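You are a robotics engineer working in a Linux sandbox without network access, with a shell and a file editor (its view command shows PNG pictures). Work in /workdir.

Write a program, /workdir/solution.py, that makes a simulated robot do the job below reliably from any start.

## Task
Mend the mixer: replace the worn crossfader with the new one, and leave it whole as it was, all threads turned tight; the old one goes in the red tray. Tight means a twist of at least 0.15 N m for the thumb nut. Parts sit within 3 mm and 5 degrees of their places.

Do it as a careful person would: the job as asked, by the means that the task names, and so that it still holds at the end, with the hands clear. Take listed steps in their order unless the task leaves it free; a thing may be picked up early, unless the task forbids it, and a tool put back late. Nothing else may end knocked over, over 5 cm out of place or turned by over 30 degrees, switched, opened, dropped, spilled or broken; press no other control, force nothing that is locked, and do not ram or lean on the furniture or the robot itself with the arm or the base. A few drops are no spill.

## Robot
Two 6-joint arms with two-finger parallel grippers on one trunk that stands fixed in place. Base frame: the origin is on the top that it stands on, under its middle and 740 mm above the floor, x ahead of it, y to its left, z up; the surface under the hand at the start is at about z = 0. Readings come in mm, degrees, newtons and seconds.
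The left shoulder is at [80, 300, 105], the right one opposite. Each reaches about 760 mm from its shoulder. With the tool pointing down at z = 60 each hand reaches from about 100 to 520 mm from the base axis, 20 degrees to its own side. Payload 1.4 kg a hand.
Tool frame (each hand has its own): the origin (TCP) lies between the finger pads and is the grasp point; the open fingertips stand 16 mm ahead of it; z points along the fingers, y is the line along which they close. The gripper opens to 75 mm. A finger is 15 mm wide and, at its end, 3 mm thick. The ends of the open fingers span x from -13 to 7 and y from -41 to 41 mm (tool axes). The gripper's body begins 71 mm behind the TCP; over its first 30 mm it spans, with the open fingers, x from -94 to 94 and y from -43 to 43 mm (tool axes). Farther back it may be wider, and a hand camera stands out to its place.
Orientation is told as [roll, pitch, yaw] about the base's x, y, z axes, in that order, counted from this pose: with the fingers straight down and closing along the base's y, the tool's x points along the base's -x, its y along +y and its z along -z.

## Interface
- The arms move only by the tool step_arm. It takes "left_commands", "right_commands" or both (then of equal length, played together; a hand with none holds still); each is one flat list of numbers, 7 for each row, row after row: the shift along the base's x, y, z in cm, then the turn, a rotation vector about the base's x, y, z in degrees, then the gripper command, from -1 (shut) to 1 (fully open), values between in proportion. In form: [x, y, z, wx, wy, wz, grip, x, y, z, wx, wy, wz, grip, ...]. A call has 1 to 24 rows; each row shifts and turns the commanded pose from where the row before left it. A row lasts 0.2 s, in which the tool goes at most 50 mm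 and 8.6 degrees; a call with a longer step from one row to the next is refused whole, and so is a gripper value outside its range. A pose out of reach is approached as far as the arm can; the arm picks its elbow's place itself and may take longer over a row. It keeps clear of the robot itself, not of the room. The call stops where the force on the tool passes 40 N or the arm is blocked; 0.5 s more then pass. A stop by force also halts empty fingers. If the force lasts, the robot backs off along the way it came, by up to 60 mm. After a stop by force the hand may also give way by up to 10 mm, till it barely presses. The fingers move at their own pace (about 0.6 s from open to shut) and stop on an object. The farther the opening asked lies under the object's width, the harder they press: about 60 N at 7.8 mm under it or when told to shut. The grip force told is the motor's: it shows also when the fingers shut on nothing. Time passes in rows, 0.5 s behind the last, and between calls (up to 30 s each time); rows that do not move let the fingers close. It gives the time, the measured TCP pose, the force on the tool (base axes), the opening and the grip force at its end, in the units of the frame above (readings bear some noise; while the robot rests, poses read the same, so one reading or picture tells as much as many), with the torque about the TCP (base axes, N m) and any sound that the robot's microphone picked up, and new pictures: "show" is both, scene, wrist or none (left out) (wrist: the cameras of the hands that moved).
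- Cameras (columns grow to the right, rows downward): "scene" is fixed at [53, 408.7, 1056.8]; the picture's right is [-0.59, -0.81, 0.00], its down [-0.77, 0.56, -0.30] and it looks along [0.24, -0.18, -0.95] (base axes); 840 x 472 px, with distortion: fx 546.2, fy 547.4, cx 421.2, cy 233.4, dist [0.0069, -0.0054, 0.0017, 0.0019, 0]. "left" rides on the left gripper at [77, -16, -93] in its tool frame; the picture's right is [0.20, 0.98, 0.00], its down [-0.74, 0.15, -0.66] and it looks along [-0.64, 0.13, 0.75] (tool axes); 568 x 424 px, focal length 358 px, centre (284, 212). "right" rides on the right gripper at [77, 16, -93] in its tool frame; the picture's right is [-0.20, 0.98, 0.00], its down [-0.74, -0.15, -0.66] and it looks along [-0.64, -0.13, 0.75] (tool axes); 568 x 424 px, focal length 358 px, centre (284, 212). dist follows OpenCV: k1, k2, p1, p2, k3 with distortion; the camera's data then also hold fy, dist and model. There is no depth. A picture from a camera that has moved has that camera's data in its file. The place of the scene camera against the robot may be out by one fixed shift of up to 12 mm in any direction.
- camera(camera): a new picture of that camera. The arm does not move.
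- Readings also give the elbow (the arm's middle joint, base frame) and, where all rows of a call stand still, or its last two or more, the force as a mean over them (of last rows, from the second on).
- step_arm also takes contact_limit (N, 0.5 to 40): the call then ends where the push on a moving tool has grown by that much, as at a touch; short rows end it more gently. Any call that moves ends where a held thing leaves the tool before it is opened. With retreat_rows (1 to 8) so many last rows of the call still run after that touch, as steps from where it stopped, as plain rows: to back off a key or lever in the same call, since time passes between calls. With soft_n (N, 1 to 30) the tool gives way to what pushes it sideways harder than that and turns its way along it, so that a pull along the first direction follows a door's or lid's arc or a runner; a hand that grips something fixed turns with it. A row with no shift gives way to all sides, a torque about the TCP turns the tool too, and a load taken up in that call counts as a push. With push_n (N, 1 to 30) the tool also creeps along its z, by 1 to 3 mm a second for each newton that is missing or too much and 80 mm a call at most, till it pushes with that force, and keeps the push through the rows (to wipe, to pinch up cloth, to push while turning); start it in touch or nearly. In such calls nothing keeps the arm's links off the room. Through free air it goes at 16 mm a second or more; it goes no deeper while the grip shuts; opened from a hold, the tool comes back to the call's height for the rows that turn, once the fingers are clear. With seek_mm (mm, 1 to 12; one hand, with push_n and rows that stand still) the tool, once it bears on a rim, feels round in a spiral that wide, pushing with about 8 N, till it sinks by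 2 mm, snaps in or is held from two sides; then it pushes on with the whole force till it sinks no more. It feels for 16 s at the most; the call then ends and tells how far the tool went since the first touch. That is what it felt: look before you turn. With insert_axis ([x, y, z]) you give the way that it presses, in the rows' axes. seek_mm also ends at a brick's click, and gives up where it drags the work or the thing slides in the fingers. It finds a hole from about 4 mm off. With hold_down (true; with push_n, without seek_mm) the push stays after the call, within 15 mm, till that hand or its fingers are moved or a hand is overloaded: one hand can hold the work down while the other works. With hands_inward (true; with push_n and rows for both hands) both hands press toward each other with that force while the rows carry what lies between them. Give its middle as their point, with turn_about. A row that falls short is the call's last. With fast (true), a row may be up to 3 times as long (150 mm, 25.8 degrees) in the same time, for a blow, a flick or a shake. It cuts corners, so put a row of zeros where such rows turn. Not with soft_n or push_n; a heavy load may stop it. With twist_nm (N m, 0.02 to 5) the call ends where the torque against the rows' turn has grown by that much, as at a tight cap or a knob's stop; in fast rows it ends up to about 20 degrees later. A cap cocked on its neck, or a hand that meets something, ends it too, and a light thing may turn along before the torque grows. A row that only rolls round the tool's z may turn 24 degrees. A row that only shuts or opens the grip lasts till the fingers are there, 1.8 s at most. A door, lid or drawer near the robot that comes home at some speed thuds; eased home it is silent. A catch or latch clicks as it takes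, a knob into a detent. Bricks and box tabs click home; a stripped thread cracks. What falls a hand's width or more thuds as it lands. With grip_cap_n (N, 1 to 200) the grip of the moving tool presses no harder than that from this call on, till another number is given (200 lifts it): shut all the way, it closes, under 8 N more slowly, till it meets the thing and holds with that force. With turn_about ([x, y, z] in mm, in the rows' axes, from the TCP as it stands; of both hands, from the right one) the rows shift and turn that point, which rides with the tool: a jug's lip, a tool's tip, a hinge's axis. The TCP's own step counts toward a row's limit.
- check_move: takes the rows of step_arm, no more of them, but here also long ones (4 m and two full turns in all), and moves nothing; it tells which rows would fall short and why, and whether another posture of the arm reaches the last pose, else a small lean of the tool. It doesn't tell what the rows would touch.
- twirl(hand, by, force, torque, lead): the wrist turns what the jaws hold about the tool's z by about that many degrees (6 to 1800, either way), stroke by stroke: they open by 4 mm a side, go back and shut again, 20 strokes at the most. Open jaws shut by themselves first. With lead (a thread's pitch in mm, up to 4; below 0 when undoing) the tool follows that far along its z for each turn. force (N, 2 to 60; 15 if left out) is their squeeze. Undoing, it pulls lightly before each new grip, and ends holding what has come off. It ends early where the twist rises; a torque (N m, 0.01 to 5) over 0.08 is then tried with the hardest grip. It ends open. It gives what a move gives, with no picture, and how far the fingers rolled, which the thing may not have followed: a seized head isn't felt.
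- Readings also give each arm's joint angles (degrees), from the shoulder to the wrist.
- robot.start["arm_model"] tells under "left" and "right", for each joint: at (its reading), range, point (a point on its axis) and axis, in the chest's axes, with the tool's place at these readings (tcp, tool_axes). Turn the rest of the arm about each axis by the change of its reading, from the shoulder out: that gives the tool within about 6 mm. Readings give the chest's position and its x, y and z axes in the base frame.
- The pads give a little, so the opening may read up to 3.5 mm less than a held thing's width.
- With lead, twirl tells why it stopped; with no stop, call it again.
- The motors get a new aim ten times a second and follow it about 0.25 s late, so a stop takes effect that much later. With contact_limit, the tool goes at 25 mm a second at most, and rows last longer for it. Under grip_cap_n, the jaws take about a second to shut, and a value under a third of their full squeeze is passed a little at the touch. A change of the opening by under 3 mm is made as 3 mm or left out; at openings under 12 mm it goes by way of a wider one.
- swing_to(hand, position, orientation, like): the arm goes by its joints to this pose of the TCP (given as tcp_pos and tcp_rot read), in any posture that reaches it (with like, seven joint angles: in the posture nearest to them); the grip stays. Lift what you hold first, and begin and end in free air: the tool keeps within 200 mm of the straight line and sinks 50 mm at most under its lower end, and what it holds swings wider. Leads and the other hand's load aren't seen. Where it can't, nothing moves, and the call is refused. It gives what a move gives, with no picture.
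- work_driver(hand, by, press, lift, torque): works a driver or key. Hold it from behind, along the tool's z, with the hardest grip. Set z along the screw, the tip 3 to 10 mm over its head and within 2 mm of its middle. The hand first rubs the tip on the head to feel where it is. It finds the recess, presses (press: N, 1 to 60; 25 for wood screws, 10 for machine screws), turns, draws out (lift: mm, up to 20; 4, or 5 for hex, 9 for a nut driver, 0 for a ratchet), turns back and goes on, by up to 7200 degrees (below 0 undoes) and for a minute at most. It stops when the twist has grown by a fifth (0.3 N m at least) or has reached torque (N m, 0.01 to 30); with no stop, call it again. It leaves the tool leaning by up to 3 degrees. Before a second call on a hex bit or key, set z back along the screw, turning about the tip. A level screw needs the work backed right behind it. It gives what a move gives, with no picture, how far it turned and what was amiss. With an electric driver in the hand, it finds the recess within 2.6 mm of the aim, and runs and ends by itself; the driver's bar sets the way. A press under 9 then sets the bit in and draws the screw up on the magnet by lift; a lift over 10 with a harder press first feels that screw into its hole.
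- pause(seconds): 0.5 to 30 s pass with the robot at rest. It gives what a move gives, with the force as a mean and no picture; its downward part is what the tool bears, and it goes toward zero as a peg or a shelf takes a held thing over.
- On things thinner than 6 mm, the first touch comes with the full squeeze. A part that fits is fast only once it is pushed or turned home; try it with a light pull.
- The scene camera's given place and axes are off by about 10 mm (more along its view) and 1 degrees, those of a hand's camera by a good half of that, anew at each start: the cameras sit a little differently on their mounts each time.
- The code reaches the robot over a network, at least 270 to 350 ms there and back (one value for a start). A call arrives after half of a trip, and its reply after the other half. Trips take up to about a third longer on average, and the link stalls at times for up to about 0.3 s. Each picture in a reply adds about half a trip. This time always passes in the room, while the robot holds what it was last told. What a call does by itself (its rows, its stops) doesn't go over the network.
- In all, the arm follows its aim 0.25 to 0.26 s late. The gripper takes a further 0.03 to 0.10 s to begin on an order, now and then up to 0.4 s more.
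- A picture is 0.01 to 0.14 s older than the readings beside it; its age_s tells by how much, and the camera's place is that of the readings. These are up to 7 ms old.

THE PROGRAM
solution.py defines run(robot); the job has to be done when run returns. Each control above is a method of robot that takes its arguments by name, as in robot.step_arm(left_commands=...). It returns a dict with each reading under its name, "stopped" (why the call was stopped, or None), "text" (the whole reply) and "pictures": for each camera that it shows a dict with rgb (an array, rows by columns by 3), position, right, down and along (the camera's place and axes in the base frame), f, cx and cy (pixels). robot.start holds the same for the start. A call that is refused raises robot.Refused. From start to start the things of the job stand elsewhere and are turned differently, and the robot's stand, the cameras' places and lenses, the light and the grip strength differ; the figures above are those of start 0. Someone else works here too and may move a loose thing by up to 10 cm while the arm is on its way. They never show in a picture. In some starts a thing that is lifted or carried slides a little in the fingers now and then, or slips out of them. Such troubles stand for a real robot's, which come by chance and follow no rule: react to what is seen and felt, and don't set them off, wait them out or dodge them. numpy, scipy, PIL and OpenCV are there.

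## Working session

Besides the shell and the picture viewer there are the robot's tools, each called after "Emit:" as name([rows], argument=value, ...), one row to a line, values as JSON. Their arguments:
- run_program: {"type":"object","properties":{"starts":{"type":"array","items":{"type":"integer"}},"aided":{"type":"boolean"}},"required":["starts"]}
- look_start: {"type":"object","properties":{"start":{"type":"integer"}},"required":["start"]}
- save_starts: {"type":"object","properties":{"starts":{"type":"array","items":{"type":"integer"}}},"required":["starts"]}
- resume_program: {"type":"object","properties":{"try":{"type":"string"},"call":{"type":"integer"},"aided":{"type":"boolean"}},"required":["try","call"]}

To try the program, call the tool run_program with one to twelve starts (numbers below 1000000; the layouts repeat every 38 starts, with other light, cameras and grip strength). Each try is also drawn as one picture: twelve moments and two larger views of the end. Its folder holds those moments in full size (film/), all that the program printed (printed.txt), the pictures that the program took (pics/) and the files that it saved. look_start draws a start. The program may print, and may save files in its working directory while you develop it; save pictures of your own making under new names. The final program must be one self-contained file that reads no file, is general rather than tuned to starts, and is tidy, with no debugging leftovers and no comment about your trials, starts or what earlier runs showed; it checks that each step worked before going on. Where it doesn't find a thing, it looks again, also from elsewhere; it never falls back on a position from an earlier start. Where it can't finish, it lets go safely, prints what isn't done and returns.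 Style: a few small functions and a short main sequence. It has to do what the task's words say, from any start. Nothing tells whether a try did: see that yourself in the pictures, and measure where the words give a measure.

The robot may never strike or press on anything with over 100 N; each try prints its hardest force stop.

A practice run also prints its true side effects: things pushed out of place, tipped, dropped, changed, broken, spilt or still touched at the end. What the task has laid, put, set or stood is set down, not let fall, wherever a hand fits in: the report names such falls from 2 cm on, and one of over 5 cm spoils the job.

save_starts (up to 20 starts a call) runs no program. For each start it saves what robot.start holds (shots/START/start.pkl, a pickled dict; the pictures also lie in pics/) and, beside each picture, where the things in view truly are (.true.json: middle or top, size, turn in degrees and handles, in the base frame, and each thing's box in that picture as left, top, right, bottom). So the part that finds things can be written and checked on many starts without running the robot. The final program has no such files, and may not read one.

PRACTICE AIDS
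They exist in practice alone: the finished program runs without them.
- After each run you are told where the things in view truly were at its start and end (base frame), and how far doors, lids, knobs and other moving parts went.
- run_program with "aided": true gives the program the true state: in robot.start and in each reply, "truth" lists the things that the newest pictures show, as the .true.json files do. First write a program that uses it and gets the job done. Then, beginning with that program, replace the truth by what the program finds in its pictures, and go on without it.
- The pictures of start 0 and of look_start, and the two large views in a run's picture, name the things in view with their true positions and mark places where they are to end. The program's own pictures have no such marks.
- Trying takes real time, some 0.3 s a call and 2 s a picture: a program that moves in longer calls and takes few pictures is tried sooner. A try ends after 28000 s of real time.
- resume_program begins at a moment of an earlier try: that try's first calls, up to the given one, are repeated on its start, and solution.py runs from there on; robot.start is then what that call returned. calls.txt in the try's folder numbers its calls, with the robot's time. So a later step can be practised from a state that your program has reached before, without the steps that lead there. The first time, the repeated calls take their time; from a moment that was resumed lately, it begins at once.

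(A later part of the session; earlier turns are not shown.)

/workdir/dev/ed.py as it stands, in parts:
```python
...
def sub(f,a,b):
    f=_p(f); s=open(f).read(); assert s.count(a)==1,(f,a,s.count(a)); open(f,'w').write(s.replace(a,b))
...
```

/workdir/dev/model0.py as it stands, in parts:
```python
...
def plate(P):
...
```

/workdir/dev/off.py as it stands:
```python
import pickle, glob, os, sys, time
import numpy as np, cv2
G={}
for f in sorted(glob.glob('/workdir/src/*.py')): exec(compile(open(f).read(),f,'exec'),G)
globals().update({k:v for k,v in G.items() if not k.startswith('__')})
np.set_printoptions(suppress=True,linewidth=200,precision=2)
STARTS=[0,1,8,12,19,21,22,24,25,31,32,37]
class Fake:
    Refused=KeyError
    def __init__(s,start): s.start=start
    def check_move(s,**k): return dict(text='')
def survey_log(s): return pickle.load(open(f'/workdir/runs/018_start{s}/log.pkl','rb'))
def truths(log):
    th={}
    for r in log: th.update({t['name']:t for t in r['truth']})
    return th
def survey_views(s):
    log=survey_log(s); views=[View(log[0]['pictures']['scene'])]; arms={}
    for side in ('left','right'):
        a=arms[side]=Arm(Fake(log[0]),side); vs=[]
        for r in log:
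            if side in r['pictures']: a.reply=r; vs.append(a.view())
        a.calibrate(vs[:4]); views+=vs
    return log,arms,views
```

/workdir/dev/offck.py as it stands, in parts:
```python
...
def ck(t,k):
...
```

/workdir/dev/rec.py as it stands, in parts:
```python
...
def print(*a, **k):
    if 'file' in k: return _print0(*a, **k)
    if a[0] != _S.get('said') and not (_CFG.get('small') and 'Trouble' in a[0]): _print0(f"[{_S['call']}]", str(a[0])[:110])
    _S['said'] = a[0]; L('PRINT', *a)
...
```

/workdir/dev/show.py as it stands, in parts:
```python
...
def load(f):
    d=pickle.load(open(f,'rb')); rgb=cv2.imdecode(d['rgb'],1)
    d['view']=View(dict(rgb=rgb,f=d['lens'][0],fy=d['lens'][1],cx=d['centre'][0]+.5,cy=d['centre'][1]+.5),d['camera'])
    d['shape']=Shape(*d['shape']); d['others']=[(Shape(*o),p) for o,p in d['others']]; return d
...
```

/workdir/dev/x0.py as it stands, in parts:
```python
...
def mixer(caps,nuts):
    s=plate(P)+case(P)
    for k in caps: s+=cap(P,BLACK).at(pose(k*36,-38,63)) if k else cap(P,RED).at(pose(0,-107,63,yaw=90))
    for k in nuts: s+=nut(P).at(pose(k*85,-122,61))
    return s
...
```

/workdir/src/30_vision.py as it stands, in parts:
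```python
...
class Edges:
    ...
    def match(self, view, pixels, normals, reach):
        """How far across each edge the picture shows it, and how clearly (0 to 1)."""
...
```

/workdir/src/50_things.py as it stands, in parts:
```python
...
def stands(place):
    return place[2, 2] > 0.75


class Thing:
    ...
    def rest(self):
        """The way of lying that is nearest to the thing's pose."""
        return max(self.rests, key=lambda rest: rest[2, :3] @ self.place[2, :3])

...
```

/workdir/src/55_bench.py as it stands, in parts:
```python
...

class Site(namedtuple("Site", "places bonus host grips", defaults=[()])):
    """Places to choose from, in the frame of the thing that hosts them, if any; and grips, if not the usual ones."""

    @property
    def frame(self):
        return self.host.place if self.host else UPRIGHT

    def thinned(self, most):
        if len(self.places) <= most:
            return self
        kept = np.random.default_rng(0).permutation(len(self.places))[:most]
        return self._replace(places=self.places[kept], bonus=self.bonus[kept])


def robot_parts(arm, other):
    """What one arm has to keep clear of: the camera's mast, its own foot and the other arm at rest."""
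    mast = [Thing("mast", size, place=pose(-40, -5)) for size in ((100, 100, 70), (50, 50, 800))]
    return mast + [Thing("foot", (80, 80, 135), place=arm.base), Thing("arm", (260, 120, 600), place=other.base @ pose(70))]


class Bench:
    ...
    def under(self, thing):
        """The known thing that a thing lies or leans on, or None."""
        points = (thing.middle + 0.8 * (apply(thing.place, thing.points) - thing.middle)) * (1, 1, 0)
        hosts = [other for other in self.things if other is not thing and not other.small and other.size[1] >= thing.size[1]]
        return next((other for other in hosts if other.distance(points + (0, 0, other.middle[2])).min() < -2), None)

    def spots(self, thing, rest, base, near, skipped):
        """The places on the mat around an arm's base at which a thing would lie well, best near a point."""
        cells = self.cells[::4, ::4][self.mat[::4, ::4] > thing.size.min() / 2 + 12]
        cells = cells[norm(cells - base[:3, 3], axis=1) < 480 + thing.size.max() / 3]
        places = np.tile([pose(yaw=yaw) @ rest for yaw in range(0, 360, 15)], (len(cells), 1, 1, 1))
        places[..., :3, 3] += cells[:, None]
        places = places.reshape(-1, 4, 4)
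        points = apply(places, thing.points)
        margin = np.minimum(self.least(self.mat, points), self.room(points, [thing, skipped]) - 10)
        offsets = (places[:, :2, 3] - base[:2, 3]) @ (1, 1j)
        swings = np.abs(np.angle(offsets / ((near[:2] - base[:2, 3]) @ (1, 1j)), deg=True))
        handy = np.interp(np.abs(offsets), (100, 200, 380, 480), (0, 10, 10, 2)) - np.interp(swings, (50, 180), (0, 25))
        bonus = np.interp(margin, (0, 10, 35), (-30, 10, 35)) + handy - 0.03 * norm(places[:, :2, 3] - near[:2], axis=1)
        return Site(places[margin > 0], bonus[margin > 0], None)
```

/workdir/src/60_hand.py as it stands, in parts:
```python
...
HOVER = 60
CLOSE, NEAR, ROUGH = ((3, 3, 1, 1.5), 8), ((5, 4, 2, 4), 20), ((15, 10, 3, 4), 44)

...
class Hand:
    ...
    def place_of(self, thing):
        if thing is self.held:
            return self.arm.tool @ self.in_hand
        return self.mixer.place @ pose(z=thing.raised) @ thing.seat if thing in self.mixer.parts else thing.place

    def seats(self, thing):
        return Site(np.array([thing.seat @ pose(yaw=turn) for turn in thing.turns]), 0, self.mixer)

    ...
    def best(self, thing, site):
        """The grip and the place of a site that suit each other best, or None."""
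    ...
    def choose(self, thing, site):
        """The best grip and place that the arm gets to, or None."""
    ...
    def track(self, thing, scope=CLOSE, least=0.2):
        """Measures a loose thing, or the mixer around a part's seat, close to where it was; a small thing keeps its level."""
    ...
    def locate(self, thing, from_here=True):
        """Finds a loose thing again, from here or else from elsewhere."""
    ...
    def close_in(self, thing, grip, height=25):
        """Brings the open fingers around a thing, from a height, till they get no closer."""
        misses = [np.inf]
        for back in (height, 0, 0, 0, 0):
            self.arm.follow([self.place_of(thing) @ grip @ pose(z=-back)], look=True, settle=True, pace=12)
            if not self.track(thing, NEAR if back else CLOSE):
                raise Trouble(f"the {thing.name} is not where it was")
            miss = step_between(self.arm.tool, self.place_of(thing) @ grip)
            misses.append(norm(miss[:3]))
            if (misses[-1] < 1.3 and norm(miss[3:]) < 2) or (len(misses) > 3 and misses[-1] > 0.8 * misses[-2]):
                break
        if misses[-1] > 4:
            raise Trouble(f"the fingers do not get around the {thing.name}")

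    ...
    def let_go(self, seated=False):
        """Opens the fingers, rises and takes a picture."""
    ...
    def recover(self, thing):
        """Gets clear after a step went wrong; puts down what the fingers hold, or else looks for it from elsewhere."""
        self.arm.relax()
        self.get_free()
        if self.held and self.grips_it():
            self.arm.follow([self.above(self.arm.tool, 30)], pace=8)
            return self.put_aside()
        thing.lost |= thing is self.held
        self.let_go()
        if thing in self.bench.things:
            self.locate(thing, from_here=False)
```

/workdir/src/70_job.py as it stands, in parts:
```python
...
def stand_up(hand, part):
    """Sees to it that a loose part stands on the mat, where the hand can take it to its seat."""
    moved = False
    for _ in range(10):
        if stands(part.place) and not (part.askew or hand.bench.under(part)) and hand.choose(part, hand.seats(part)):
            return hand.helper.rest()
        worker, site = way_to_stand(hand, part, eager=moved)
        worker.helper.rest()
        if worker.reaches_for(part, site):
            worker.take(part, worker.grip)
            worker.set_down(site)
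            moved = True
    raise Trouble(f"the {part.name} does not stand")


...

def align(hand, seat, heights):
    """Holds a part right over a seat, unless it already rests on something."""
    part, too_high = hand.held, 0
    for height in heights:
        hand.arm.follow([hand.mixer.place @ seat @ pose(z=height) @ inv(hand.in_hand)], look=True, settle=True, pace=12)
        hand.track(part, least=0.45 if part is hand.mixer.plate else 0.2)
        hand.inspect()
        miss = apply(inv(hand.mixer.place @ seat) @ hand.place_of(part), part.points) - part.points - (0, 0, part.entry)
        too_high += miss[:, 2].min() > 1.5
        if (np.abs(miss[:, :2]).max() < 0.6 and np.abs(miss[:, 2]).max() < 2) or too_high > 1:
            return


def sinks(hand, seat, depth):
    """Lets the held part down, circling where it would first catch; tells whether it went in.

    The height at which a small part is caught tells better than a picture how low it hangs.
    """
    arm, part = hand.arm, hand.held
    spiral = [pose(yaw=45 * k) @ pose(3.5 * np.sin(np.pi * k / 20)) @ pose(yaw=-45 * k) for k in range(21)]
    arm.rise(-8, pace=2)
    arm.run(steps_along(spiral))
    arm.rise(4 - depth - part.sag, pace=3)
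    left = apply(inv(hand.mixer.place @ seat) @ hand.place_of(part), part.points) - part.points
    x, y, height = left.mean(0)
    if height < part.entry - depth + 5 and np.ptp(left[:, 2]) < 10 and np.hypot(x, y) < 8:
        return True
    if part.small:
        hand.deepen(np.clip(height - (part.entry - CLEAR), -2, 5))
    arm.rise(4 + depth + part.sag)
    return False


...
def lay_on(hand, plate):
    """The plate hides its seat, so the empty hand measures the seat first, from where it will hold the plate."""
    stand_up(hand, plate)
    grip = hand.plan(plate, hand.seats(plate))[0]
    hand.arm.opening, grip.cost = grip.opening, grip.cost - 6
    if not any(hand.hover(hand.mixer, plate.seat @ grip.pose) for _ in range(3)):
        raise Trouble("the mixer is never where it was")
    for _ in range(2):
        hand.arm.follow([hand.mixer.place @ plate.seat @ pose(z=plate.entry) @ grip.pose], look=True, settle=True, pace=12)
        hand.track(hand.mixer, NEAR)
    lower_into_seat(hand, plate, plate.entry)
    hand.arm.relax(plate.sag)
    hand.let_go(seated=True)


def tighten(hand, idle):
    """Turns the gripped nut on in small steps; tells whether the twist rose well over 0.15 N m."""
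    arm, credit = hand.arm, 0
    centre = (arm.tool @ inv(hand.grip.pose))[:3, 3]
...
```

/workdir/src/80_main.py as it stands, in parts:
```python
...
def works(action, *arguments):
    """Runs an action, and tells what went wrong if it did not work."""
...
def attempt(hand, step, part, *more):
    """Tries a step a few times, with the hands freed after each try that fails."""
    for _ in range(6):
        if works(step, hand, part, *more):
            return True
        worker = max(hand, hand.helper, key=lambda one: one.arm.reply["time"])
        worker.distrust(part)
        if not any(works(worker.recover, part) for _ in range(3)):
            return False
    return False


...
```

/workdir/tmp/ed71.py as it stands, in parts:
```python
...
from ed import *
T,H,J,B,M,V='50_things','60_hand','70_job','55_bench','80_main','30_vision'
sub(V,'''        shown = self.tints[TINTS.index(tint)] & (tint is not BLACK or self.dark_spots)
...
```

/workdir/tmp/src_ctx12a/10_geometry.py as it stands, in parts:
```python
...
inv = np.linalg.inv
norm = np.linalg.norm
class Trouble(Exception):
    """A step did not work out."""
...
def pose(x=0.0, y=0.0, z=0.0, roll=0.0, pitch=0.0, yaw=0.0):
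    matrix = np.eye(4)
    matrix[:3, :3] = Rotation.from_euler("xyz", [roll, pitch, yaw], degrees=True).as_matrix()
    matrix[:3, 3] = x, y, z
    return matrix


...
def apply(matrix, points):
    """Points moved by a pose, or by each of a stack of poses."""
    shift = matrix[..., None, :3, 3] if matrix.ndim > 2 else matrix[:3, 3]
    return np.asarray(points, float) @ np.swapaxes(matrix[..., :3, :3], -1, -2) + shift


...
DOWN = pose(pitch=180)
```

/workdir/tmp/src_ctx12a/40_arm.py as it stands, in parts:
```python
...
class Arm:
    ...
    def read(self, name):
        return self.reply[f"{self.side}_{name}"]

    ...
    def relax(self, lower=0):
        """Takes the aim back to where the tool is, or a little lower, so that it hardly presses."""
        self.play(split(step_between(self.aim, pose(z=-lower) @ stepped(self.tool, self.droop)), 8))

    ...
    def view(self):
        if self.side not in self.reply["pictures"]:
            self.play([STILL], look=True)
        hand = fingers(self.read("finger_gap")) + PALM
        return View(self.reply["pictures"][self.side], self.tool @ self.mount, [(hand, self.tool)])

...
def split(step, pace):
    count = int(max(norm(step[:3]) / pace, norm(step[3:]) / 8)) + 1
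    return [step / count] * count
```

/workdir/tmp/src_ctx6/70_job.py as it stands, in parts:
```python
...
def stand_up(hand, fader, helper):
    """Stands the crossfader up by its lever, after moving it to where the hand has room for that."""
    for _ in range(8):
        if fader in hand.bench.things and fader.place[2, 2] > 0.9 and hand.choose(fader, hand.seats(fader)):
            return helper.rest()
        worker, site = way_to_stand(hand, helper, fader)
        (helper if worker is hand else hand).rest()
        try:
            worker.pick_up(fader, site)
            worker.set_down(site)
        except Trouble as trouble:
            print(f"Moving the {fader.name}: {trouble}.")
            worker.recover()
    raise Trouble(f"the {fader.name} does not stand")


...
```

```bash
cd /workdir && cat > dev/pic.py <<'E'
"""view_at(TRY, call, hand): the View of a logged call"""
import sys,re,json; sys.path.insert(0,'/workdir/dev')
from offck import *
def logline(t,call):
    for l in open(f'/workdir/runs/{t}/log.txt'):
        if l.startswith(f'[{call}] '): return l
def view_at(t,call,hand):
    l=logline(t,call); m=re.search(r'-> \[([^\]]*)\] \[([^\]]*)\] gap (\S+)',l); arm=hand.arm; s=arm.side
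    j=json.load(open(f'/workdir/runs/{t}/pics/{call:03d}_{s}.json')); j['rgb']=cv2.imread(f'/workdir/runs/{t}/pics/{call:03d}_{s}.png')[...,::-1]
    arm.reply={f'{s}_tcp_pos':list(map(float,m[1].split())),f'{s}_tcp_rot':list(map(float,m[2].split())),f'{s}_finger_gap':float(m[3]),'pictures':{s:j}}
    return arm.view()
def step_call(t,k):
    for l in open(f'/workdir/runs/{t}/log.txt'):
        m=re.match(rf'\[(\d+)\|\d+\] STEP {k} ',l)
        if m: return int(m[1])
E
cat > tmp/t6.py <<'E'
import sys; sys.path.insert(0,'/workdir/dev')
from pic import *
def one(d):
    t=os.path.basename(d)
    if not os.path.exists(d+'/ck10.pkl'): return
    hand,helper,tray,fader=ck(t,10); m=hand.mixer; plate=m.plate
    view_at(t,step_call(t,10),hand)
    m.parts.remove(plate); hand.bench.things.append(plate); plate.place=m.place@plate.seat
    ok=hand.track(plate,ROUGH); left=apply(inv(m.place@plate.seat)@plate.place,plate.points)-plate.points
    a=f"{left[:,2].min():5.1f} {left[:,2].max():5.1f} xy {np.abs(left[:,:2]).max():4.1f}"
    ok2=hand.track(m,NEAR,0.45); left=apply(inv(m.place@plate.seat)@plate.place,plate.points)-plate.points
    return f"{t} L{int(t.split('start')[1])%38} {ok} {a} | {ok2} {left[:,2].min():5.1f} {left[:,2].max():5.1f} xy {np.abs(left[:,:2]).max():4.1f}"
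if __name__=='__main__':
    from multiprocessing import Pool
    for r in Pool(2).map(one,sorted(glob.glob('runs/04[13]_*')+glob.glob('runs/038_*'))):
        if r: print(r)
E
python3 tmp/t6.py 2>&1 | tail -40
```

```text
multiprocessing.pool.RemoteTraceback: 
"""
Traceback (most recent call last):
  File "/workdir/tmp/t6.py", line 7, in one
    view_at(t,step_call(t,10),hand)
    ~~~~~~~^^^^^^^^^^^^^^^^^^^^^^^^
  File "/workdir/dev/pic.py", line 8, in view_at
    l=logline(t,call); m=re.search(r'-> \[([^\]]*)\] \[([^\]]*)\] gap (\S+)',l); arm=hand.arm; s=arm.side
                         ~~~~~~~~~^^^^^^^^^^^^^^^^^^^^^^^^^^^^^^^^^^^^^^^^^^^^^
TypeError: expected string or bytes-like object, got 'NoneType'
"""

The above exception was the direct cause of the following exception:

Traceback (most recent call last):
  File "/workdir/tmp/t6.py", line 15, in <module>
    for r in Pool(2).map(one,sorted(glob.glob('runs/04[13]_*')+glob.glob('runs/038_*'))):
             ~~~~~~~~~~~^^^^^^^^^^^^^^^^^^^^^^^^^^^^^^^^^^^^^^^^^^^^^^^^^^^^^^^^^^^^^^^^
TypeError: expected string or bytes-like object, got 'NoneType'
```

```bash
cd /workdir && sed -i 's/    view_at(t,step_call(t,10),hand)/    c=step_call(t,10)\n    if not logline(t,c) or "PIC" not in logline(t,c): return t+" none"\n    view_at(t,c,hand)/' tmp/t6.py && python3 tmp/t6.py 2>&1 | tail -40
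```

```text
038_start55 none
038_start58 none
038_start65 none
038_start66 none
038_start68 none
038_start71 none
038_start72 none
038_start73 none
041_start101 none
041_start102 none
041_start105 none
041_start108 none
041_start112 none
041_start83 none
041_start86 none
041_start94 none
041_start96 none
041_start97 none
041_start99 none
043_start105 none
043_start107 none
043_start108 none
043_start114 none
043_start115 none
043_start116 none
043_start120 none
043_start122 none
043_start133 none
043_start136 none
043_start151 none
043_start99 none
```

```bash
cd /workdir && grep -m3 -n "PIC" runs/043_start99/log.txt | cut -c1-120; cat dev/lg.sh
```

```text
1:[1|3]    . l 11 d [-216.4    4.2   28.6] [ 0.4 -0.8  0.1] -> [182.4 299.3 150.6] [-0.1 -0.2  0.2] gap 74.9 F [1.3 0.4 
2:[2|7]    . l 17 d [ -98.8 -115.7   -0.6] [  0.2   0.1 -80.2] -> [ 81.2 187.9 148.6] [  0.    0.9 -79.9] gap 74.9 F [0.
3:[3|10]    . l 9 d [72.9 35.9  1.4] [-0.8 -0.4 39.9] -> [154.1 220.3 150.3] [  0.3  -0.8 -40.2] gap 74.9 F [-0.4 -0.7  
#!/bin/sh
# lg.sh TRY from to [grep pattern]
awk -F'[][|]' -v a=$2 -v b=$3 '$2>=a && $2<=b' runs/$1/log.txt | grep -v '    check ' | grep -E "${4:-.}" | sed -e 's/  */ /g; s/\[ /[/g; s/ \]/]/g; s/|[0-9]*\] \./]/; s/{"side.*//; s/; the commanded.*//; s/.grip_cap_n.: /cap/' | cut -c1-${W:-190}
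```

```bash
cd /workdir && sed -i "s/if l.startswith(f'\[{call}\] '): return l/if l.startswith(f'[{call}|') and ' -> [' in l and ' gap ' in l: return l/" dev/pic.py && python3 tmp/t6.py 2>&1 | tail -40
```

```text
multiprocessing.pool.RemoteTraceback: 
"""
Traceback (most recent call last):
  File "/workdir/tmp/t6.py", line 9, in one
    view_at(t,c,hand)
    ~~~~~~~^^^^^^^^^^
  File "/workdir/dev/pic.py", line 9, in view_at
    j=json.load(open(f'/workdir/runs/{t}/pics/{call:03d}_{s}.json')); j['rgb']=cv2.imread(f'/workdir/runs/{t}/pics/{call:03d}_{s}.png')[...,::-1]
                ~~~~^^^^^^^^^^^^^^^^^^^^^^^^^^^^^^^^^^^^^^^^^^^^^^^
FileNotFoundError: [Errno 2] No such file or directory: '/workdir/runs/038_start55/pics/380_left.json'
"""

The above exception was the direct cause of the following exception:

Traceback (most recent call last):
  File "/workdir/tmp/t6.py", line 17, in <module>
    for r in Pool(2).map(one,sorted(glob.glob('runs/04[13]_*')+glob.glob('runs/038_*'))):
             ~~~~~~~~~~~^^^^^^^^^^^^^^^^^^^^^^^^^^^^^^^^^^^^^^^^^^^^^^^^^^^^^^^^^^^^^^^^
FileNotFoundError: [Errno 2] No such file or directory: '/workdir/runs/038_start55/pics/380_left.json'
```

```bash
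cd /workdir && for t in 038_start55 043_start151 043_start99; do ls runs/$t/pics | grep -c png; ls runs/$t/pics | grep png | sort -n | awk 'NR%25==0' | tr '\n' ' '; echo; done; grep -E "^\[61[45]\|" runs/043_start151/log.txt | cut -c1-100; ls runs/043_start151/pics | grep "^61"; df -h /workdir | tail -1
```

```text
163
067_left.png 224_left.png 369_left.png 448_left.png 561_left.png 687_left.png 
311
064_right.png 224_right.png 338_right.png 389_right.png 586_right.png 660_right.png 725_right.png 798_right.png 908_right.png 995_right.png 1063_right.png 1139_right.png 
188
059_left.png 199_left.png 358_left.png 479_left.png 572_left.png 716_left.png 827_left.png 
[614|1624]    . r 1 d [0. 0. 0.] [0. 0. 0.] -> [352.5 -93.8  87. ] [-7.4 -2.9 36.5] gap 29.7 F [0.3 
[615|1626]    . r 6 d [-0.1 -0.1 50. ] [0. 0. 0.] -> [353.2 -94.4 137.7] [-7.7 -3.  36.6] gap 29.7 F
[615|1626] STEP 10 screw_on left nut {"side": "right", "tcp": [353.2, -94.4, 137.7]}
617_right.json
617_right.png
/dev/vda        252G   16G   66G  20% /
```

```bash
cd /workdir && python3 - <<'E'
import re
s=open('dev/pic.py').read()
s=s.replace("""    j=json.load(open(f'/workdir/runs/{t}/pics/{call:03d}_{s}.json')); j['rgb']=cv2.imread(f'/workdir/runs/{t}/pics/{call:03d}_{s}.png')[...,::-1]
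""","""    want=pose(*map(float,m[1].split()),*map(float,m[2].split()))@DOWN@pose(77,-16 if s=='left' else 16,-93); best=(9e9,)
    for f in glob.glob(f'/workdir/runs/{t}/pics/*_{s}.json'):
        j=json.load(open(f)); best=min(best,(norm(np.array(j['position'])-want[:3,3]),f))
    if best[0]>1.5: return None
    j=json.load(open(best[1])); j['rgb']=cv2.imread(best[1][:-4]+'png')[...,::-1]
""")
open('dev/pic.py','w').write(s)
E
sed -i 's/^    view_at(t,c,hand)/    if not view_at(t,c,hand): return t+" nopic"/' tmp/t6.py; python3 tmp/t6.py 2>&1 | tail -32
```

```text
038_start55 L17 True  -2.2  -1.2 xy  2.2 | True  -1.1  -0.4 xy  1.3
038_start58 L20 True  -1.1  -0.3 xy  0.4 | True  -1.3  -0.4 xy  0.9
038_start65 L27 True  -2.1  -1.4 xy  1.3 | True  -0.9  -0.6 xy  1.1
038_start66 L28 True  -1.9  -0.2 xy  0.6 | True  -0.8  -0.3 xy  1.2
038_start68 L30 True  -2.0  -1.0 xy  1.8 | True  -1.6  -0.7 xy  1.7
038_start71 L33 True  -0.0   0.5 xy  1.4 | True  -0.8  -0.3 xy  1.2
038_start72 L34 True  -2.3  -1.0 xy  1.5 | True  -1.2  -0.6 xy  1.4
038_start73 L35 True  -2.0  -0.4 xy  0.5 | True  -1.3  -0.5 xy  0.6
041_start101 nopic
041_start102 L26 True  -2.1  -1.0 xy  0.6 | True  -1.3  -0.6 xy  1.3
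041_start105 L29 True  -1.7  -0.2 xy  1.7 | True  -1.3  -0.3 xy  0.9
041_start108 L32 True  -2.4  -0.8 xy  1.7 | True  -1.2  -0.3 xy  1.0
041_start112 L36 True  -1.9  -0.4 xy  1.4 | True  -1.1  -0.6 xy  0.4
041_start83 L7 True  -1.9  -0.9 xy  0.7 | True  -1.0  -0.4 xy  0.3
041_start86 L10 True  -0.8   0.2 xy  1.9 | True  -1.0  -0.4 xy  0.9
041_start94 L18 True  -0.8  -0.2 xy  3.2 | True  -0.8  -0.1 xy  0.8
041_start96 L20 True  -1.6  -0.6 xy  1.5 | True  -0.6  -0.2 xy  1.0
041_start97 L21 True  -1.0  -0.1 xy  1.5 | True  -1.0   0.3 xy  2.1
041_start99 L23 True  -0.3   0.0 xy  2.5 | True  -1.0  -0.5 xy  1.0
043_start105 L29 True  -0.8   0.3 xy  1.9 | True  -1.2  -0.4 xy  1.2
043_start107 L31 True  -2.1  -1.0 xy  0.9 | True  -1.6  -0.7 xy  1.1
043_start108 L32 True  -2.4  -0.6 xy  1.2 | True  -0.8  -0.3 xy  0.6
043_start114 L0 True  -2.3  -1.3 xy  0.8 | True  -0.9  -0.4 xy  1.0
043_start115 L1 True  -1.2  -0.4 xy  0.5 | True  -1.1  -0.5 xy  1.3
043_start116 L2 True  -0.6   0.2 xy  1.6 | True   0.2   0.6 xy  1.2
043_start120 L6 True  -2.3  -1.1 xy  1.3 | True  -1.5  -0.6 xy  1.5
043_start122 L8 True  -2.5  -0.3 xy  2.4 | True  -1.0  -0.3 xy  1.3
043_start133 L19 True  -2.2  -0.8 xy  0.6 | True  -1.1  -0.3 xy  1.1
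043_start136 L22 True  -0.3   0.7 xy  0.9 | False  -0.3   0.7 xy  0.9
043_start151 L37 True   2.2  16.9 xy  2.2 | False   2.2  16.9 xy  2.2
043_start99 L23 True  -1.2  -0.8 xy  1.8 | True  -1.3  -0.6 xy  0.8
```

```bash
cd /workdir && for t in 043_start136 041_start101 029_start37 029_start24 030_start22; do echo $t; awk '/STEP 9 /,/STEP 10 /' runs/$t/log.txt | grep -E "track|SINKS" | awk '/track mixer/{p=0} {print}' | tail -9 | sed -e 's/  */ /g; s/\[ /[/g; s/miss.*//' | cut -c1-110; done
```

```text
043_start136
[463|1246] track mixer True q=0.53 moved [-0.1 -0.2 0.1 0.1 0.1 0. ] 
[469|1260] track face plate True q=0.77 moved [0.8 0. -0.2 -0.1 -0. 0. ] 
[470|1264] track face plate True q=0.71 moved [0.6 -0.5 0.1 -0.1 -0. 0. ] 
[477|1280] track face plate False q=0.00 moved [0. 0. 0. -0. -0. -0.] 
[478|1283] track face plate False q=0.00 moved [0. 0. 0. -0. -0. -0.] 
[479|1287] track face plate False q=0.00 moved [0. 0. 0. -0. -0. -0.] 
[480|1290] track face plate False q=0.00 moved [0. 0. 0. -0. -0. -0.] 
[481|1293] track face plate False q=0.00 moved [0. 0. 0. -0. -0. -0.] 
[484|1303] SINKS face plate True [-0.8 0.8 0. ] entry-depth 0
041_start101
[363|1058] track mixer True q=0.65 moved [7. -0.6 1.7 0.3 -0.9 0.1] 
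[364|1062] track mixer True q=0.59 moved [-0.5 1. -0.4 0.1 0. -0.1] 
[365|1066] track mixer True q=0.59 moved [-0.2 0.3 -0.2 0. 0. 0. ] 
[371|1081] track face plate True q=0.77 moved [-0.7 1.2 -0.2 -0.1 0. -0.1] 
[372|1084] track face plate True q=0.72 moved [-0.5 0.6 0. -0.1 0. 0. ] 
[379|1101] track face plate False q=0.38 moved [0.9 -0.9 0. -0.1 -0.1 0. ] 
[380|1105] track face plate False q=0.31 moved [0.6 -0.8 -0. -0.1 -0.1 -0. ] 
[383|1114] SINKS face plate True [-1. -0.2 0.5] entry-depth 0
029_start37
[416|1052] track mixer True q=0.62 moved [-0.2 2.8 1.2 0.7 0.7 0.1] 
[417|1056] track mixer True q=0.62 moved [-1. -0.3 0.2 0. 0. 0. ] 
[418|1059] track mixer True q=0.63 moved [-0. 0.2 -0.1 -0. -0. -0. ] 
[425|1079] track face plate True q=0.78 moved [-1. 1.6 -0.1 -0. -0. 0. ] 
[426|1082] track face plate True q=0.75 moved [-0.8 0.6 -0. -0.1 0.1 -0. ] 
[427|1086] track face plate True q=0.74 moved [-0.2 -0.3 0.3 0. -0. -0.1] 
[435|1106] track face plate False q=0.37 moved [1. -1.1 0.5 -0.1 0. -0.2] 
[436|1110] track face plate False q=0.26 moved [4.3 1.3 1.8 -0.1 0.2 -0.2] 
029_start24
[345|1004] track mixer True q=0.64 moved [-8.8 -12.4 -1.5 -1.5 -0.3 0.1] 
[346|1009] track mixer True q=0.64 moved [2.6 -0.3 -0.4 -0. -0. -0.1] 
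[347|1012] track mixer True q=0.63 moved [0.1 0.5 0.1 0.1 0. 0. ] 
[353|1025] track face plate True q=0.77 moved [1.6 -0.4 -0.1 0.1 -0. 0.1] 
[354|1029] track face plate True q=0.70 moved [0.8 -1.1 -0.4 -0.2 0. -0.1] 
[355|1032] track face plate True q=0.71 moved [0.4 0.2 0.2 -0.1 -0. -0. ] 
[362|1047] track face plate True q=0.73 moved [0.2 -1. 1. -0.1 0.1 0.3] 
[363|1051] track face plate True q=0.67 moved [1. -0. 0.5 -0. -0. 0. ] 
030_start22
[418|1211] track face plate False q=0.00 moved [0. 0. 0. 0. -0. 0.] 
[419|1214] track face plate False q=0.00 moved [0. 0. 0. 0. -0. 0.] 
[420|1218] track face plate False q=0.00 moved [0. 0. 0. 0. -0. 0.] 
[424|1230] SINKS face plate False [-1. -0.1 11.2] entry-depth 0
[425|1233] track face plate True q=0.56 moved [-1.4 -1.1 -0. 0. -0. -0.3] 
[426|1237] track face plate False q=0.44 moved [0.2 0.2 0. 0. -0. 0. ] 
[427|1240] track face plate False q=0.00 moved [0. 0. 0. -0. -0. -0.] 
[428|1244] track face plate True q=0.65 moved [-0.5 -0.4 0. -0. 0. -0.2] 
[431|1254] SINKS face plate True [-0.6 -5.6 2.4] entry-depth 0
```

```bash
cd /workdir && for a in "043_start105 343 349" "043_start120 338 344" "043_start115 55 61" "043_start136 498 504"; do echo $a; W=150 sh dev/lg.sh $a | grep -v "find\|check" | sed 's/ Tz.*//' ; done
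```

```text
043_start105 343 349
[343|996] plan new crossfader w19.1 lean20 to [312.1 148.1 34.6] roll 19->87
[345] l 24 d [-199.5 -22.3 50.9] [-4.9 18.4 -107.4] -> [283.6 354.6 131.6] [5.9 10.2 9.8] gap 37.0 F [3.2 0. 0.9]
[346] l 17 d [-25.5 8.9 -50.1] [-4.3 10.1 -20.2] -> [256.9 363.8 81.8] [0.3 19.8 -12.5] gap 37.0 F [0.1 -0.2 -0.1]
[346|1010] locate new crossfader at [241.7 351.7 -8.3] up [-0.1 -0. 1.] hd 165 truth []
[347] l 14 d [-4.8 -15. -41.6] [-1. -3.5 -2.1] -> [252. 349.3 40.1] [0.1 16.3 -14.6] gap 37.0 F [-0.4 0.1 -0.4]
[347|1014] track new crossfader True q=0.60 moved [-3.4 -4.6 9. 0.1 0.5 0.3] miss [-13.6 -2.2 -39.3]
[348] l 12 d [-9.8 -3.3 -15.] [0.2 0.3 0.3] -> [242.4 345.6 25.] [0.2 16.7 -14.2] gap 37.0 F [0.1 -0.2 -0.2]
[348|1018] track new crossfader True q=0.53 moved [-1.4 -1. -1. 0.1 -0. -0.2] miss [-5.4 0.5 -25.2]
[349] l 11 d [-1.5 -0.5 -1.] [-0. 0. -0.3] -> [240.5 345.1 24.1] [0.3 16.6 -14.6] gap 37.0 F [0.2 0.1 0.7]
[349|1021] track new crossfader True q=0.59 moved [0.1 0.3 -4.2 0.1 0.2 -0.1] miss [-3.4 1.4 -28.5]
[349|1021] PRINT Trouble: the fingers do not get around the new crossfader.
043_start120 338 344
[339] l 24 d [-48.8 -13.6 52.6] [0.2 1.5 -114.4] -> [288.5 427.3 125.] [0.5 0.2 -12.7] gap 37.0 F [3. 1.8 1.6]
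[340] l 24 d [28.7 -2.5 -45.5] [0.1 0.8 -65.4] -> [316.7 424.1 79.4] [0. 0.7 -78.6] gap 37.0 F [0.1 0.5 0.1]
[341] l 1 d [0. 0. 0.] [0. 0. 0.] -> [316.7 424.1 79.4] [0. 0.7 -78.6] gap 37.0 F [-0.4 0. -1.1]
[341|973] locate new crossfader at [322.7 423.6 -2.2] up [-0. -0. 1.] hd -77 truth []
[342] l 13 d [6.4 -2.1 -31.5] [1.1 0.3 1.6] -> [324. 422.6 48.9] [0.2 2. -77.1] gap 37.0 F [0.9 1.1 0.3]
[342|978] track new crossfader True q=0.62 moved [1.4 0.8 -0.1 -0.7 -0.2 -0.1] miss [0.1 1.8 -51.2]
[343] l 13 d [0.3 1.3 -26.2] [-0.8 0.1 0.] -> [323.4 422.8 21.5] [-0.3 1.1 -77.1] gap 37.0 F [0.9 -0.3 -0.1]
[343|982] track new crossfader True q=0.48 moved [1.2 0.3 0.2 -0.5 -0.1 0.8] miss [1.9 1.9 -23.6]
[344] l 11 d [2. 1.6 1.4] [-0.5 -0.4 0.8] -> [325. 424.6 23.3] [0. 0.6 -76.1] gap 37.0 F [0.4 0.3 0.4]
[344|985] track new crossfader True q=0.53 moved [0.9 -0.7 -4.3 0. -0. -0.6] miss [1.3 -0.7 -29.7]
[344|985] PRINT Trouble: the fingers do not get around the new crossfader.
043_start115 55 61
[55|157] plan new crossfader w7.8 lean30 to [218.5 322.6 2.8] roll 3->102
[57] l 24 d [30.4 -19. 12.8] [-2.9 20.3 -89.4] -> [252.8 321.7 79.8] [-1.2 29.1 0.1] gap 26.2 F [3.1 0.1 -0.5]
[58] l 6 d [-0.7 0.2 1.3] [0.8 0.7 -0.1] -> [250.9 322.3 81.] [-0.6 29.7 0.4] gap 26.2 F [-0.8 -0.2 -0.1]
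[58|172] locate new crossfader at [210.5 313.5 -0.3] up [-0. -1. -0.] hd -90 truth []
[59] l 15 d [10.6 -8.9 -48.3] [0.6 0.3 -0.8] -> [262.8 312.4 33.8] [0.3 29.8 0.] gap 26.2 F [0.9 0.1 -0.8]
[59|177] track new crossfader True q=0.51 moved [-2.8 -1.5 0.7 0.8 0. -0.3] miss [-55. -0.4 -33.4]
[60] l 13 d [-16.6 -0.8 -21.9] [0.7 0.2 -0.1] -> [243.6 313. 18.6] [1.7 30.8 0.5] gap 26.2 F [1. -0.3 4.6]
[60|181] track new crossfader True q=0.51 moved [-1. 0.4 3.9 -0.3 -0. 0.1] miss [-36.8 -0.6 -14.3]
[61] l 11 d [1.7 -0.9 -2.9] [-0.8 -0.7 0.1] -> [243.5 313.2 18.6] [1. 30.6 0.] gap 26.2 F [1.7 -0.6 6.4]
[61|184] track new crossfader True q=0.52 moved [-0.4 -0.2 -5.1 0. -0. -0.1] miss [-37.1 -1. -19.4]
[61|184] PRINT Trouble: the fingers do not get around the new crossfader.
043_start136 498 504
[498] r 1 d [0. 0. -5.] [-0.1 -0.2 0.] -> [538.1 -357.9 20.7] [-0.1 -20.2 -1.4] gap 41.8 F [-5. 0.6 -0.4]
[499] r 1 d [0. 0. -5.] [-0.1 0. -0.1] -> [538.8 -359.2 18.2] [-0.1 -20.4 -1.6] gap 41.8 F [4.5 0.1 2.8]
[500] r 1 d [0. 0. -5.] [-0.1 0.1 0.] -> [538.5 -359.6 17.3] [0. -20.3 -1.6] gap 41.8 F [1.5 -0.7 6.4]
[501] r 3 d [1.5 -0.5 16.3] [0.4 -0.5 0.1] -> [538.2 -358.6 21.5] [0. -20. -1.6] gap 41.8 F [-5.4 0.2 -0.1]
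[501|1329] feel_level left nut level -1.4
[502] r 11 d [-5.6 -0.2 5.7] [0. -0. -0.1] -> [533.5 -360. 28.2] [0.2 -20.3 -1.7] gap 41.8 F [-0.1 1.4 0.5]
[502|1332] track left nut True q=0.52 moved [-1.6 -1.4 0. 0. -0. 0.] miss [5.8 -0.4 -29.6]
[503] r 11 d [0.4 -0.2 -8.5] [-0.2 0.3 0.1] -> [533.6 -360.5 20.4] [0. -20. -1.7] gap 41.8 F [0.9 0.7 0.]
[503|1335] track left nut True q=0.44 moved [-1.9 0.5 -0. 0. -0. 0.] miss [3.8 0.6 -21.8]
[504] r 11 d [-1.6 0.8 -0.7] [0. -0. 0.1] -> [531.8 -359.6 19.2] [-0.1 -19.9 -1.5] gap 41.8 F [0. 0.1 -0.2]
[504|1338] track left nut True q=0.38 moved [-4.1 1.6 -0. 0. -0. -0.] miss [1.6 1.3 -20.6]
[504|1338] PRINT Trouble: the fingers do not get around the left nut.
```

```bash
cd /workdir && grep -H "PRINT Trouble" runs/043_start{99,105,122,107,133,151}/log.txt | sed 's/runs.043_start//; s/.log.txt//' | cut -c1-130 | head -26; W=210 sh dev/lg.sh 043_start133 328 333 | sed 's/ gap.*Tz/ /'; W=210 sh dev/lg.sh 043_start133 530 534 | sed 's/ gap.*Tz/ /'; W=150 sh dev/lg.sh 043_start122 653 672 'PRINT|plan|locate|find'
```

```text
99:[459|1196] PRINT Trouble: the left nut is not where it was.
105:[60|175] PRINT Trouble: stopped in row 5 (left hand): the held thing left the tool; the commanded pose is now the measured one
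105:[349|1021] PRINT Trouble: the fingers do not get around the new crossfader.
105:[529|1493] PRINT Trouble: the left nut does not go onto its seat.
105:[562|1562] PRINT Trouble: the fingers missed the left nut.
105:[850|2400] PRINT Trouble: stopped in row 1 (left hand): the force on the tool passed its limit at 40 N (the readings are from 
122:[660|1911] PRINT Trouble: there is no way to move the right cap.
107:[94|168] PRINT Trouble: a pose is out of reach.
107:[267|446] PRINT Trouble: stopped in row 24 (left hand): the held thing left the tool; the commanded pose is now the measured o
133:[332|928] PRINT Trouble: a pose is out of reach.
133:[533|1484] PRINT Trouble: a pose is out of reach.
133:[791|2022] PRINT Trouble: a pose is out of reach.
133:[1293|2711] PRINT Trouble: the red cap does not stand.
133:[1772|3427] PRINT Trouble: the red cap does not stand.
133:[2522|4047] PRINT Trouble: stopped in row 9 (right hand): the held thing left the tool; the commanded pose is now the measured
151:[30|109] PRINT Trouble: the fingers missed the new crossfader.
151:[49|154] PRINT Trouble: the fingers missed the new crossfader.
151:[107|228] PRINT Trouble: the fingers do not get around the new crossfader.
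151:[124|271] PRINT Trouble: the fingers do not get around the new crossfader.
151:[287|612] PRINT Trouble: the fingers lost the left nut.
151:[307|671] PRINT Trouble: the fingers lost the left nut.
151:[326|728] PRINT Trouble: the fingers lost the left nut.
151:[666|1756] PRINT Trouble: the left nut is not on its stud.
151:[717|1947] PRINT Trouble: the left nut is not to be seen.
151:[768|2147] PRINT Trouble: the left nut is not to be seen.
151:[810|2336] PRINT Trouble: the fingers do not get around the left nut.
[328] l 1 d [0. 0. -5.] [0.3 -0.7 0.1] -> [-51.1 169.2 32.8] [-1.7 4.9 -75.3]  0.02 
[329] l 1 d [0. 0. -5.] [0.3 -0.6 0.1] -> [-51.2 169.1 32.5] [-0.9 5.3 -75.2]  0.0 
[330] l 2 d [-5.4 -2.7 7.9] [-0.8 3.4 -0.4] -> [-52. 169.1 33.1] [-1.3 5.3 -75.2]  0.03 
[331] l 1 d [0. 0. 0.] [0. 0. 0.] -> [-54.8 165.4 28.4] [-2.6 4.5 -75.2]  -0.02 
[332] l 6 d [-0.6 -1.3 49.7] [0. 0. 0.] -> [-53.6 168.5 35.2] [-1.8 5.4 -75.2]  -0.02 PIC [('left hand out of reach, approached as far as the arm can', "row 2 (row 2: the arm would
[332|928] PRINT Trouble: a pose is out of reach.
[333] l 1 d [-4.9 -0.2 4.3] [0.1 1.9 0.] -> [-54.7 168.7 36.6] [-2.4 5.8 -75.1]  0.02 [('left hand out of reach, approached as far as the arm can', "row 1 (row 1: the arm would meet t
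[530] l 1 d [0. 0. -5.] [-0.1 0.1 0.1] -> [55.8 142.1 23.] [0. 10. 165.4]  0.0 
[531] l 1 d [0. 0. -5.] [0. -0.1 -0.1] -> [55.3 141.5 19.9] [0.1 10. 165.3]  -0.05 
[532] l 1 d [0. 0. -5.] [0.2 -0.2 0.] -> [55.7 141.4 19.7] [0.1 10.1 165.4]  -0.06 
[533] l 1 d [0. 0. -5.] [0.1 0. 0.] -> [55.7 141.4 19.7] [0.1 10.2 165.3]  -0.08 [('left hand out of reach, approached as far as the arm can', "row 1 (row 1: the arm would meet the 
[533|1484] PRINT Trouble: a pose is out of reach.
[534] l 1 d [0.9 -0.4 0.1] [0.2 0.1 -0.8] -> [56.1 141.3 19.7] [-0.2 10.3 164.5]  -0.05 
[657|1902] plan right cap w23.4 lean0 to [384.7 -333.5 66.] roll 4->-51
[660|1911] find right cap 1 (array([349.3, -463.3, 15.9]), 143, np.float64(-1.0))
[660|1911] locate right cap at [349.3 -463.3 15.9] up [0. 0. -1.] hd -37 truth []
[660|1911] PRINT Trouble: there is no way to move the right cap.
[665|1924] find right cap 1 (array([280.3, -449.4, -2.3]), 48, np.float64(1.0))
[665|1924] locate right cap at [280.3 -449.4 -2.3] up [-0. 0. 1.] hd -132 truth []
[669|1924] plan right cap w13.5 lean20 to [384.7 -333.5 66.] roll -86->32
[672|1942] find right cap 1 (array([278.4, -445.2, -3.5]), -136, np.float64(1.0))
[672|1942] locate right cap at [278.4 -445.2 -3.5] up [0. 0. 1.] hd -136 truth []
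```

```bash
cd /workdir && cp -r src tmp/src_ctx13a && cat dev/ed.py && cat > tmp/ed72.py <<'E'
import sys; sys.path.insert(0,'/workdir/dev')
from ed import *
sub('55_bench','''def robot_parts(arm, other):''','''def robot_parts(arm, other):''')
sub('55_bench','''class Site(namedtuple(''','''MAST = (-40, -5)


class Site(namedtuple(''')
sub('55_bench','place=pose(-40, -5))','place=pose(*MAST))')
sub('55_bench','''        """The places on the mat around an arm's base at which a thing would lie well, best near a point."""''',
'''        """The places on the mat around an arm's base at which a thing would lie well, best near a point.

        There is little room for the hand beside the mast, and for a broad thing to pass it.
        """''')
sub('55_bench','''        bonus = np.interp(margin''','''        handy -= np.interp(norm(places[:, :2, 3] - MAST, axis=1) + thing.size[0] / 2, (170, 220), (40, 0))
        handy -= np.interp(places[:, 0, 3], (0, 100), (thing.size[1] / 2, 0))
        bonus = np.interp(margin''')
sub('60_hand','''CLOSE, NEAR, ROUGH = ((3, 3, 1, 1.5), 8), ((5, 4, 2, 4), 20), ((15, 10, 3, 4), 44)''',
'''FIRM, CLOSE, NEAR, ROUGH = ((3, 3, 0.2, 0.4), 8), ((3, 3, 1, 1.5), 8), ((5, 4, 2, 4), 20), ((15, 10, 3, 4), 44)''')
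sub('60_hand','''(len(misses) > 3 and misses[-1] > 0.8 * misses[-2]):
                break
        if misses[-1] > 4:''','''(len(misses) > 3 and 0.8 * misses[-2] < misses[-1] < 4):
                break
        if min(misses[-2:]) > 4:''')
sub('60_hand','''        thing.lost |= thing is self.held
        self.let_go()
        if thing in self.bench.things:
            self.locate(thing, from_here=False)''','''        fell = thing is self.held
        thing.lost |= fell
        self.let_go()
        if thing in self.bench.things:
            self.locate(thing, from_here=fell)''')
sub('60_hand','''or else looks for it from elsewhere.''','''or else looks for the thing.''')
sub('70_job','''        if stands(part.place) and not (part.askew or hand.bench.under(part)) and hand.choose(part, hand.seats(part)):
            return hand.helper.rest()
''','''        if stands(part.place) and not (part.askew or hand.bench.under(part)):
            hand.helper.rest()
            if hand.choose(part, hand.seats(part)):
                return
            for one in (hand, hand.helper):
                one.shunned += [part.place[:2, 3]] * 3
''')
sub('70_job','''def align(hand, seat, heights):''','''def misfit(hand, part, seat):
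    """How far each of a part's points is from where it belongs."""
    return apply(inv(hand.mixer.place @ seat) @ hand.place_of(part), part.points) - part.points


def align(hand, seat, heights):''')
sub('70_job','''        hand.track(part, least=0.45 if part is hand.mixer.plate else 0.2)
''','''        hand.track(part, *((FIRM, 0.45) if part is hand.mixer.plate else ()))
''')
sub('70_job','''        miss = apply(inv(hand.mixer.place @ seat) @ hand.place_of(part), part.points) - part.points - (0, 0, part.entry)''','''        miss = misfit(hand, part, seat) - (0, 0, part.entry)''')
sub('70_job','''    left = apply(inv(hand.mixer.place @ seat) @ hand.place_of(part), part.points) - part.points
''','''    left = misfit(hand, part, seat)
''')
sub('70_job','''    hand.arm.relax(plate.sag)
    hand.let_go(seated=True)
''','''    hand.arm.relax(plate.sag)
    hand.let_go()
    if not hand.track(plate, ROUGH) or misfit(hand, plate, plate.seat)[:, 2].max() > 5:
        raise Trouble(f"the {plate.name} does not lie flat")
    hand.bench.things.remove(plate)
    hand.mixer.parts.append(plate)
''')
sub('80_main','for _ in range(6):\n        if works(step','for _ in range(8):\n        if works(step')
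E
python3 tmp/ed72.py && sed -n 1,30p tmp/m1.py; sed -n 1,20p tmp/m2.py
```

```text
def _p(f): return '/workdir/'+(f if '/' in f else f'src/{f}.py')
def sub(f,a,b):
    f=_p(f); s=open(f).read(); assert s.count(a)==1,(f,a,s.count(a)); open(f,'w').write(s.replace(a,b))
def between(f,a,b,new):
    f=_p(f); s=open(f).read(); i=s.index(a); j=s.index(b,i) if b else len(s); open(f,'w').write(s[:i]+new+s[j:])
import sys; sys.path.insert(0,'/workdir/dev')
from offck import *
def mapimg(h,sc=2):
    b=h.bench; im=np.zeros((360,360,3),np.uint8); im[b.open>0]=(90,90,90); im[b.mat>0]=(60,140,60); im[b.mat>30]=(80,180,80)
    im=cv2.resize(im,None,fx=sc,fy=sc,interpolation=cv2.INTER_NEAREST)
    P=lambda p:tuple((((np.asarray(p)[:2]-b.CORNER)/5+.5)*sc).astype(int).tolist())
    for t in b.things+b.fixtures:
        c=apply(t.place,oblong(0,0,0,*t.size[:2])); cv2.polylines(im,[np.array([P(x) for x in c])],True,(255,255,0) if t in b.things else (0,128,255),1)
    return im,P
if __name__=='__main__':
    ims=[]
    for a in sys.argv[1:]:
        t,k=a.split(':'); h,he,tray,f=ck(t,int(k)); im,P=mapimg(h)
        ims.append(np.rot90(im[40:680,60:560].transpose(1,0,2),2).copy())
    cv2.imwrite('/workdir/tmp/o.png',np.hstack(ims))
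import sys; sys.path.insert(0,'/workdir/dev')
from offck import *
def lviews(f):
    d=pickle.load(open(f,'rb')); vs=[]
    for v in d['views']:
        rgb=cv2.imdecode(v['rgb'],1); w=View(dict(rgb=rgb,f=v['lens'][0],fy=v['lens'][1],cx=v['centre'][0]+.5,cy=v['centre'][1]+.5),v['camera'],[(Shape(*o),p) for o,p in v['hand']]); vs.append(w)
    return d,vs
def survey_of(t):
    fs=sorted(glob.glob(f'/workdir/runs/{t}/finds/*new-crossfader.pkl')); return lviews(fs[0])
if __name__=='__main__':
    d,vs=survey_of(sys.argv[1]); pt=np.array([float(x) for x in sys.argv[2:4]]+[0]); ims=[]
    for v in vs:
        p=v.pixels(pt[None])[0]
        if v.inside(p,-60) and apply(inv(v.camera),pt[None])[0,2]>0:
            im=np.clip(255*(v.rgb/255)**.7,0,255).astype(np.uint8).copy(); m=v.tints[2].astype(np.uint8); cs,_=cv2.findContours(m,cv2.RETR_LIST,cv2.CHAIN_APPROX_NONE); cv2.drawContours(im,cs,-1,(255,0,255),1)
            cv2.circle(im,tuple(p.astype(int).tolist()),6,(255,255,0),2); ims.append(cv2.resize(im,(480,358)))
    ims+=[ims[0]*0]*(-len(ims)%3); cv2.imwrite('/workdir/tmp/o.png',np.vstack([np.hstack(ims[i:i+3]) for i in range(0,len(ims),3)])[...,::-1])
```

```bash
cd /workdir && time python3 tmp/m8.py 043_start108 043_start133 043_start107 043_start136 043_start151 041_start101 043_start122 043_start114 043_start120 041_start83 038_start66 038_start73 2>&1 | sed 's/left c/lc/; s/right  /r /g' | cut -c1-220
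```

```text
043_start107 76 r20>[-131 -160] l30>[-178  122] lc 10 r 0 red ca 0 left n 0/135 r 10/135 face p 20 margin 56/11
043_start136 71 r0>[248 -48] r30>[178 -42] lc 0 r 0 red ca 0 left n 10/135 r 0/135 face p 10 margin 37/42
043_start151 41 r30>[ 217 -442] lc 0 r 0 red ca 20 left n 20/135 r 20/135 face p 10 margin 51/54
041_start101 53 r30>[217  21] lc 0 r 0 red ca 10 left n 20/135 r 0/135 face p 10 margin 47/46
043_start120 54 l0>[297 389] l30>[298 418] lc 0 r 0 red ca 0 left n 0/135 r 0/135 face p 0 margin 49/47
041_start83 44 l30>[377 499] lc 0 r 0 red ca 0 left n 0/135 r 10/135 face p 0 margin 51/36
043_start108 112 l0>[-109  223] l30>[-197  180] lc 0 r 0 red ca 0 left n 0/135 r 10/135 face p 0 margin 22/11
043_start133 93 l0>[-72 228] l30>[-100  163] lc 0 r 0 red ca 0 left n 0/135 r 10/135 face p 0 margin 40/21
043_start122 36 r81>[330 -26] r30>[338 -18] lc 0 r 0 red ca 0 left n 10/135 r 0/135 face p 0 margin 28/26
043_start114 47 l30>[258 303] lc 10 r 10 red ca 0 left n 10/135 r 0/135 face p 0 margin 31/18
038_start66 36 l30>[402 577] lc 20 r 10 red ca 10 left n 10/135 r 0/135 face p 0 margin 51/47
038_start73 62 l10>[132 -88] l30>[382 517] lc 0 r 0 red ca 0 left n 10/135 r 10/135 face p 0 margin 46/46
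real	6m37.254s
user	11m49.372s
sys	0m31.893s
```

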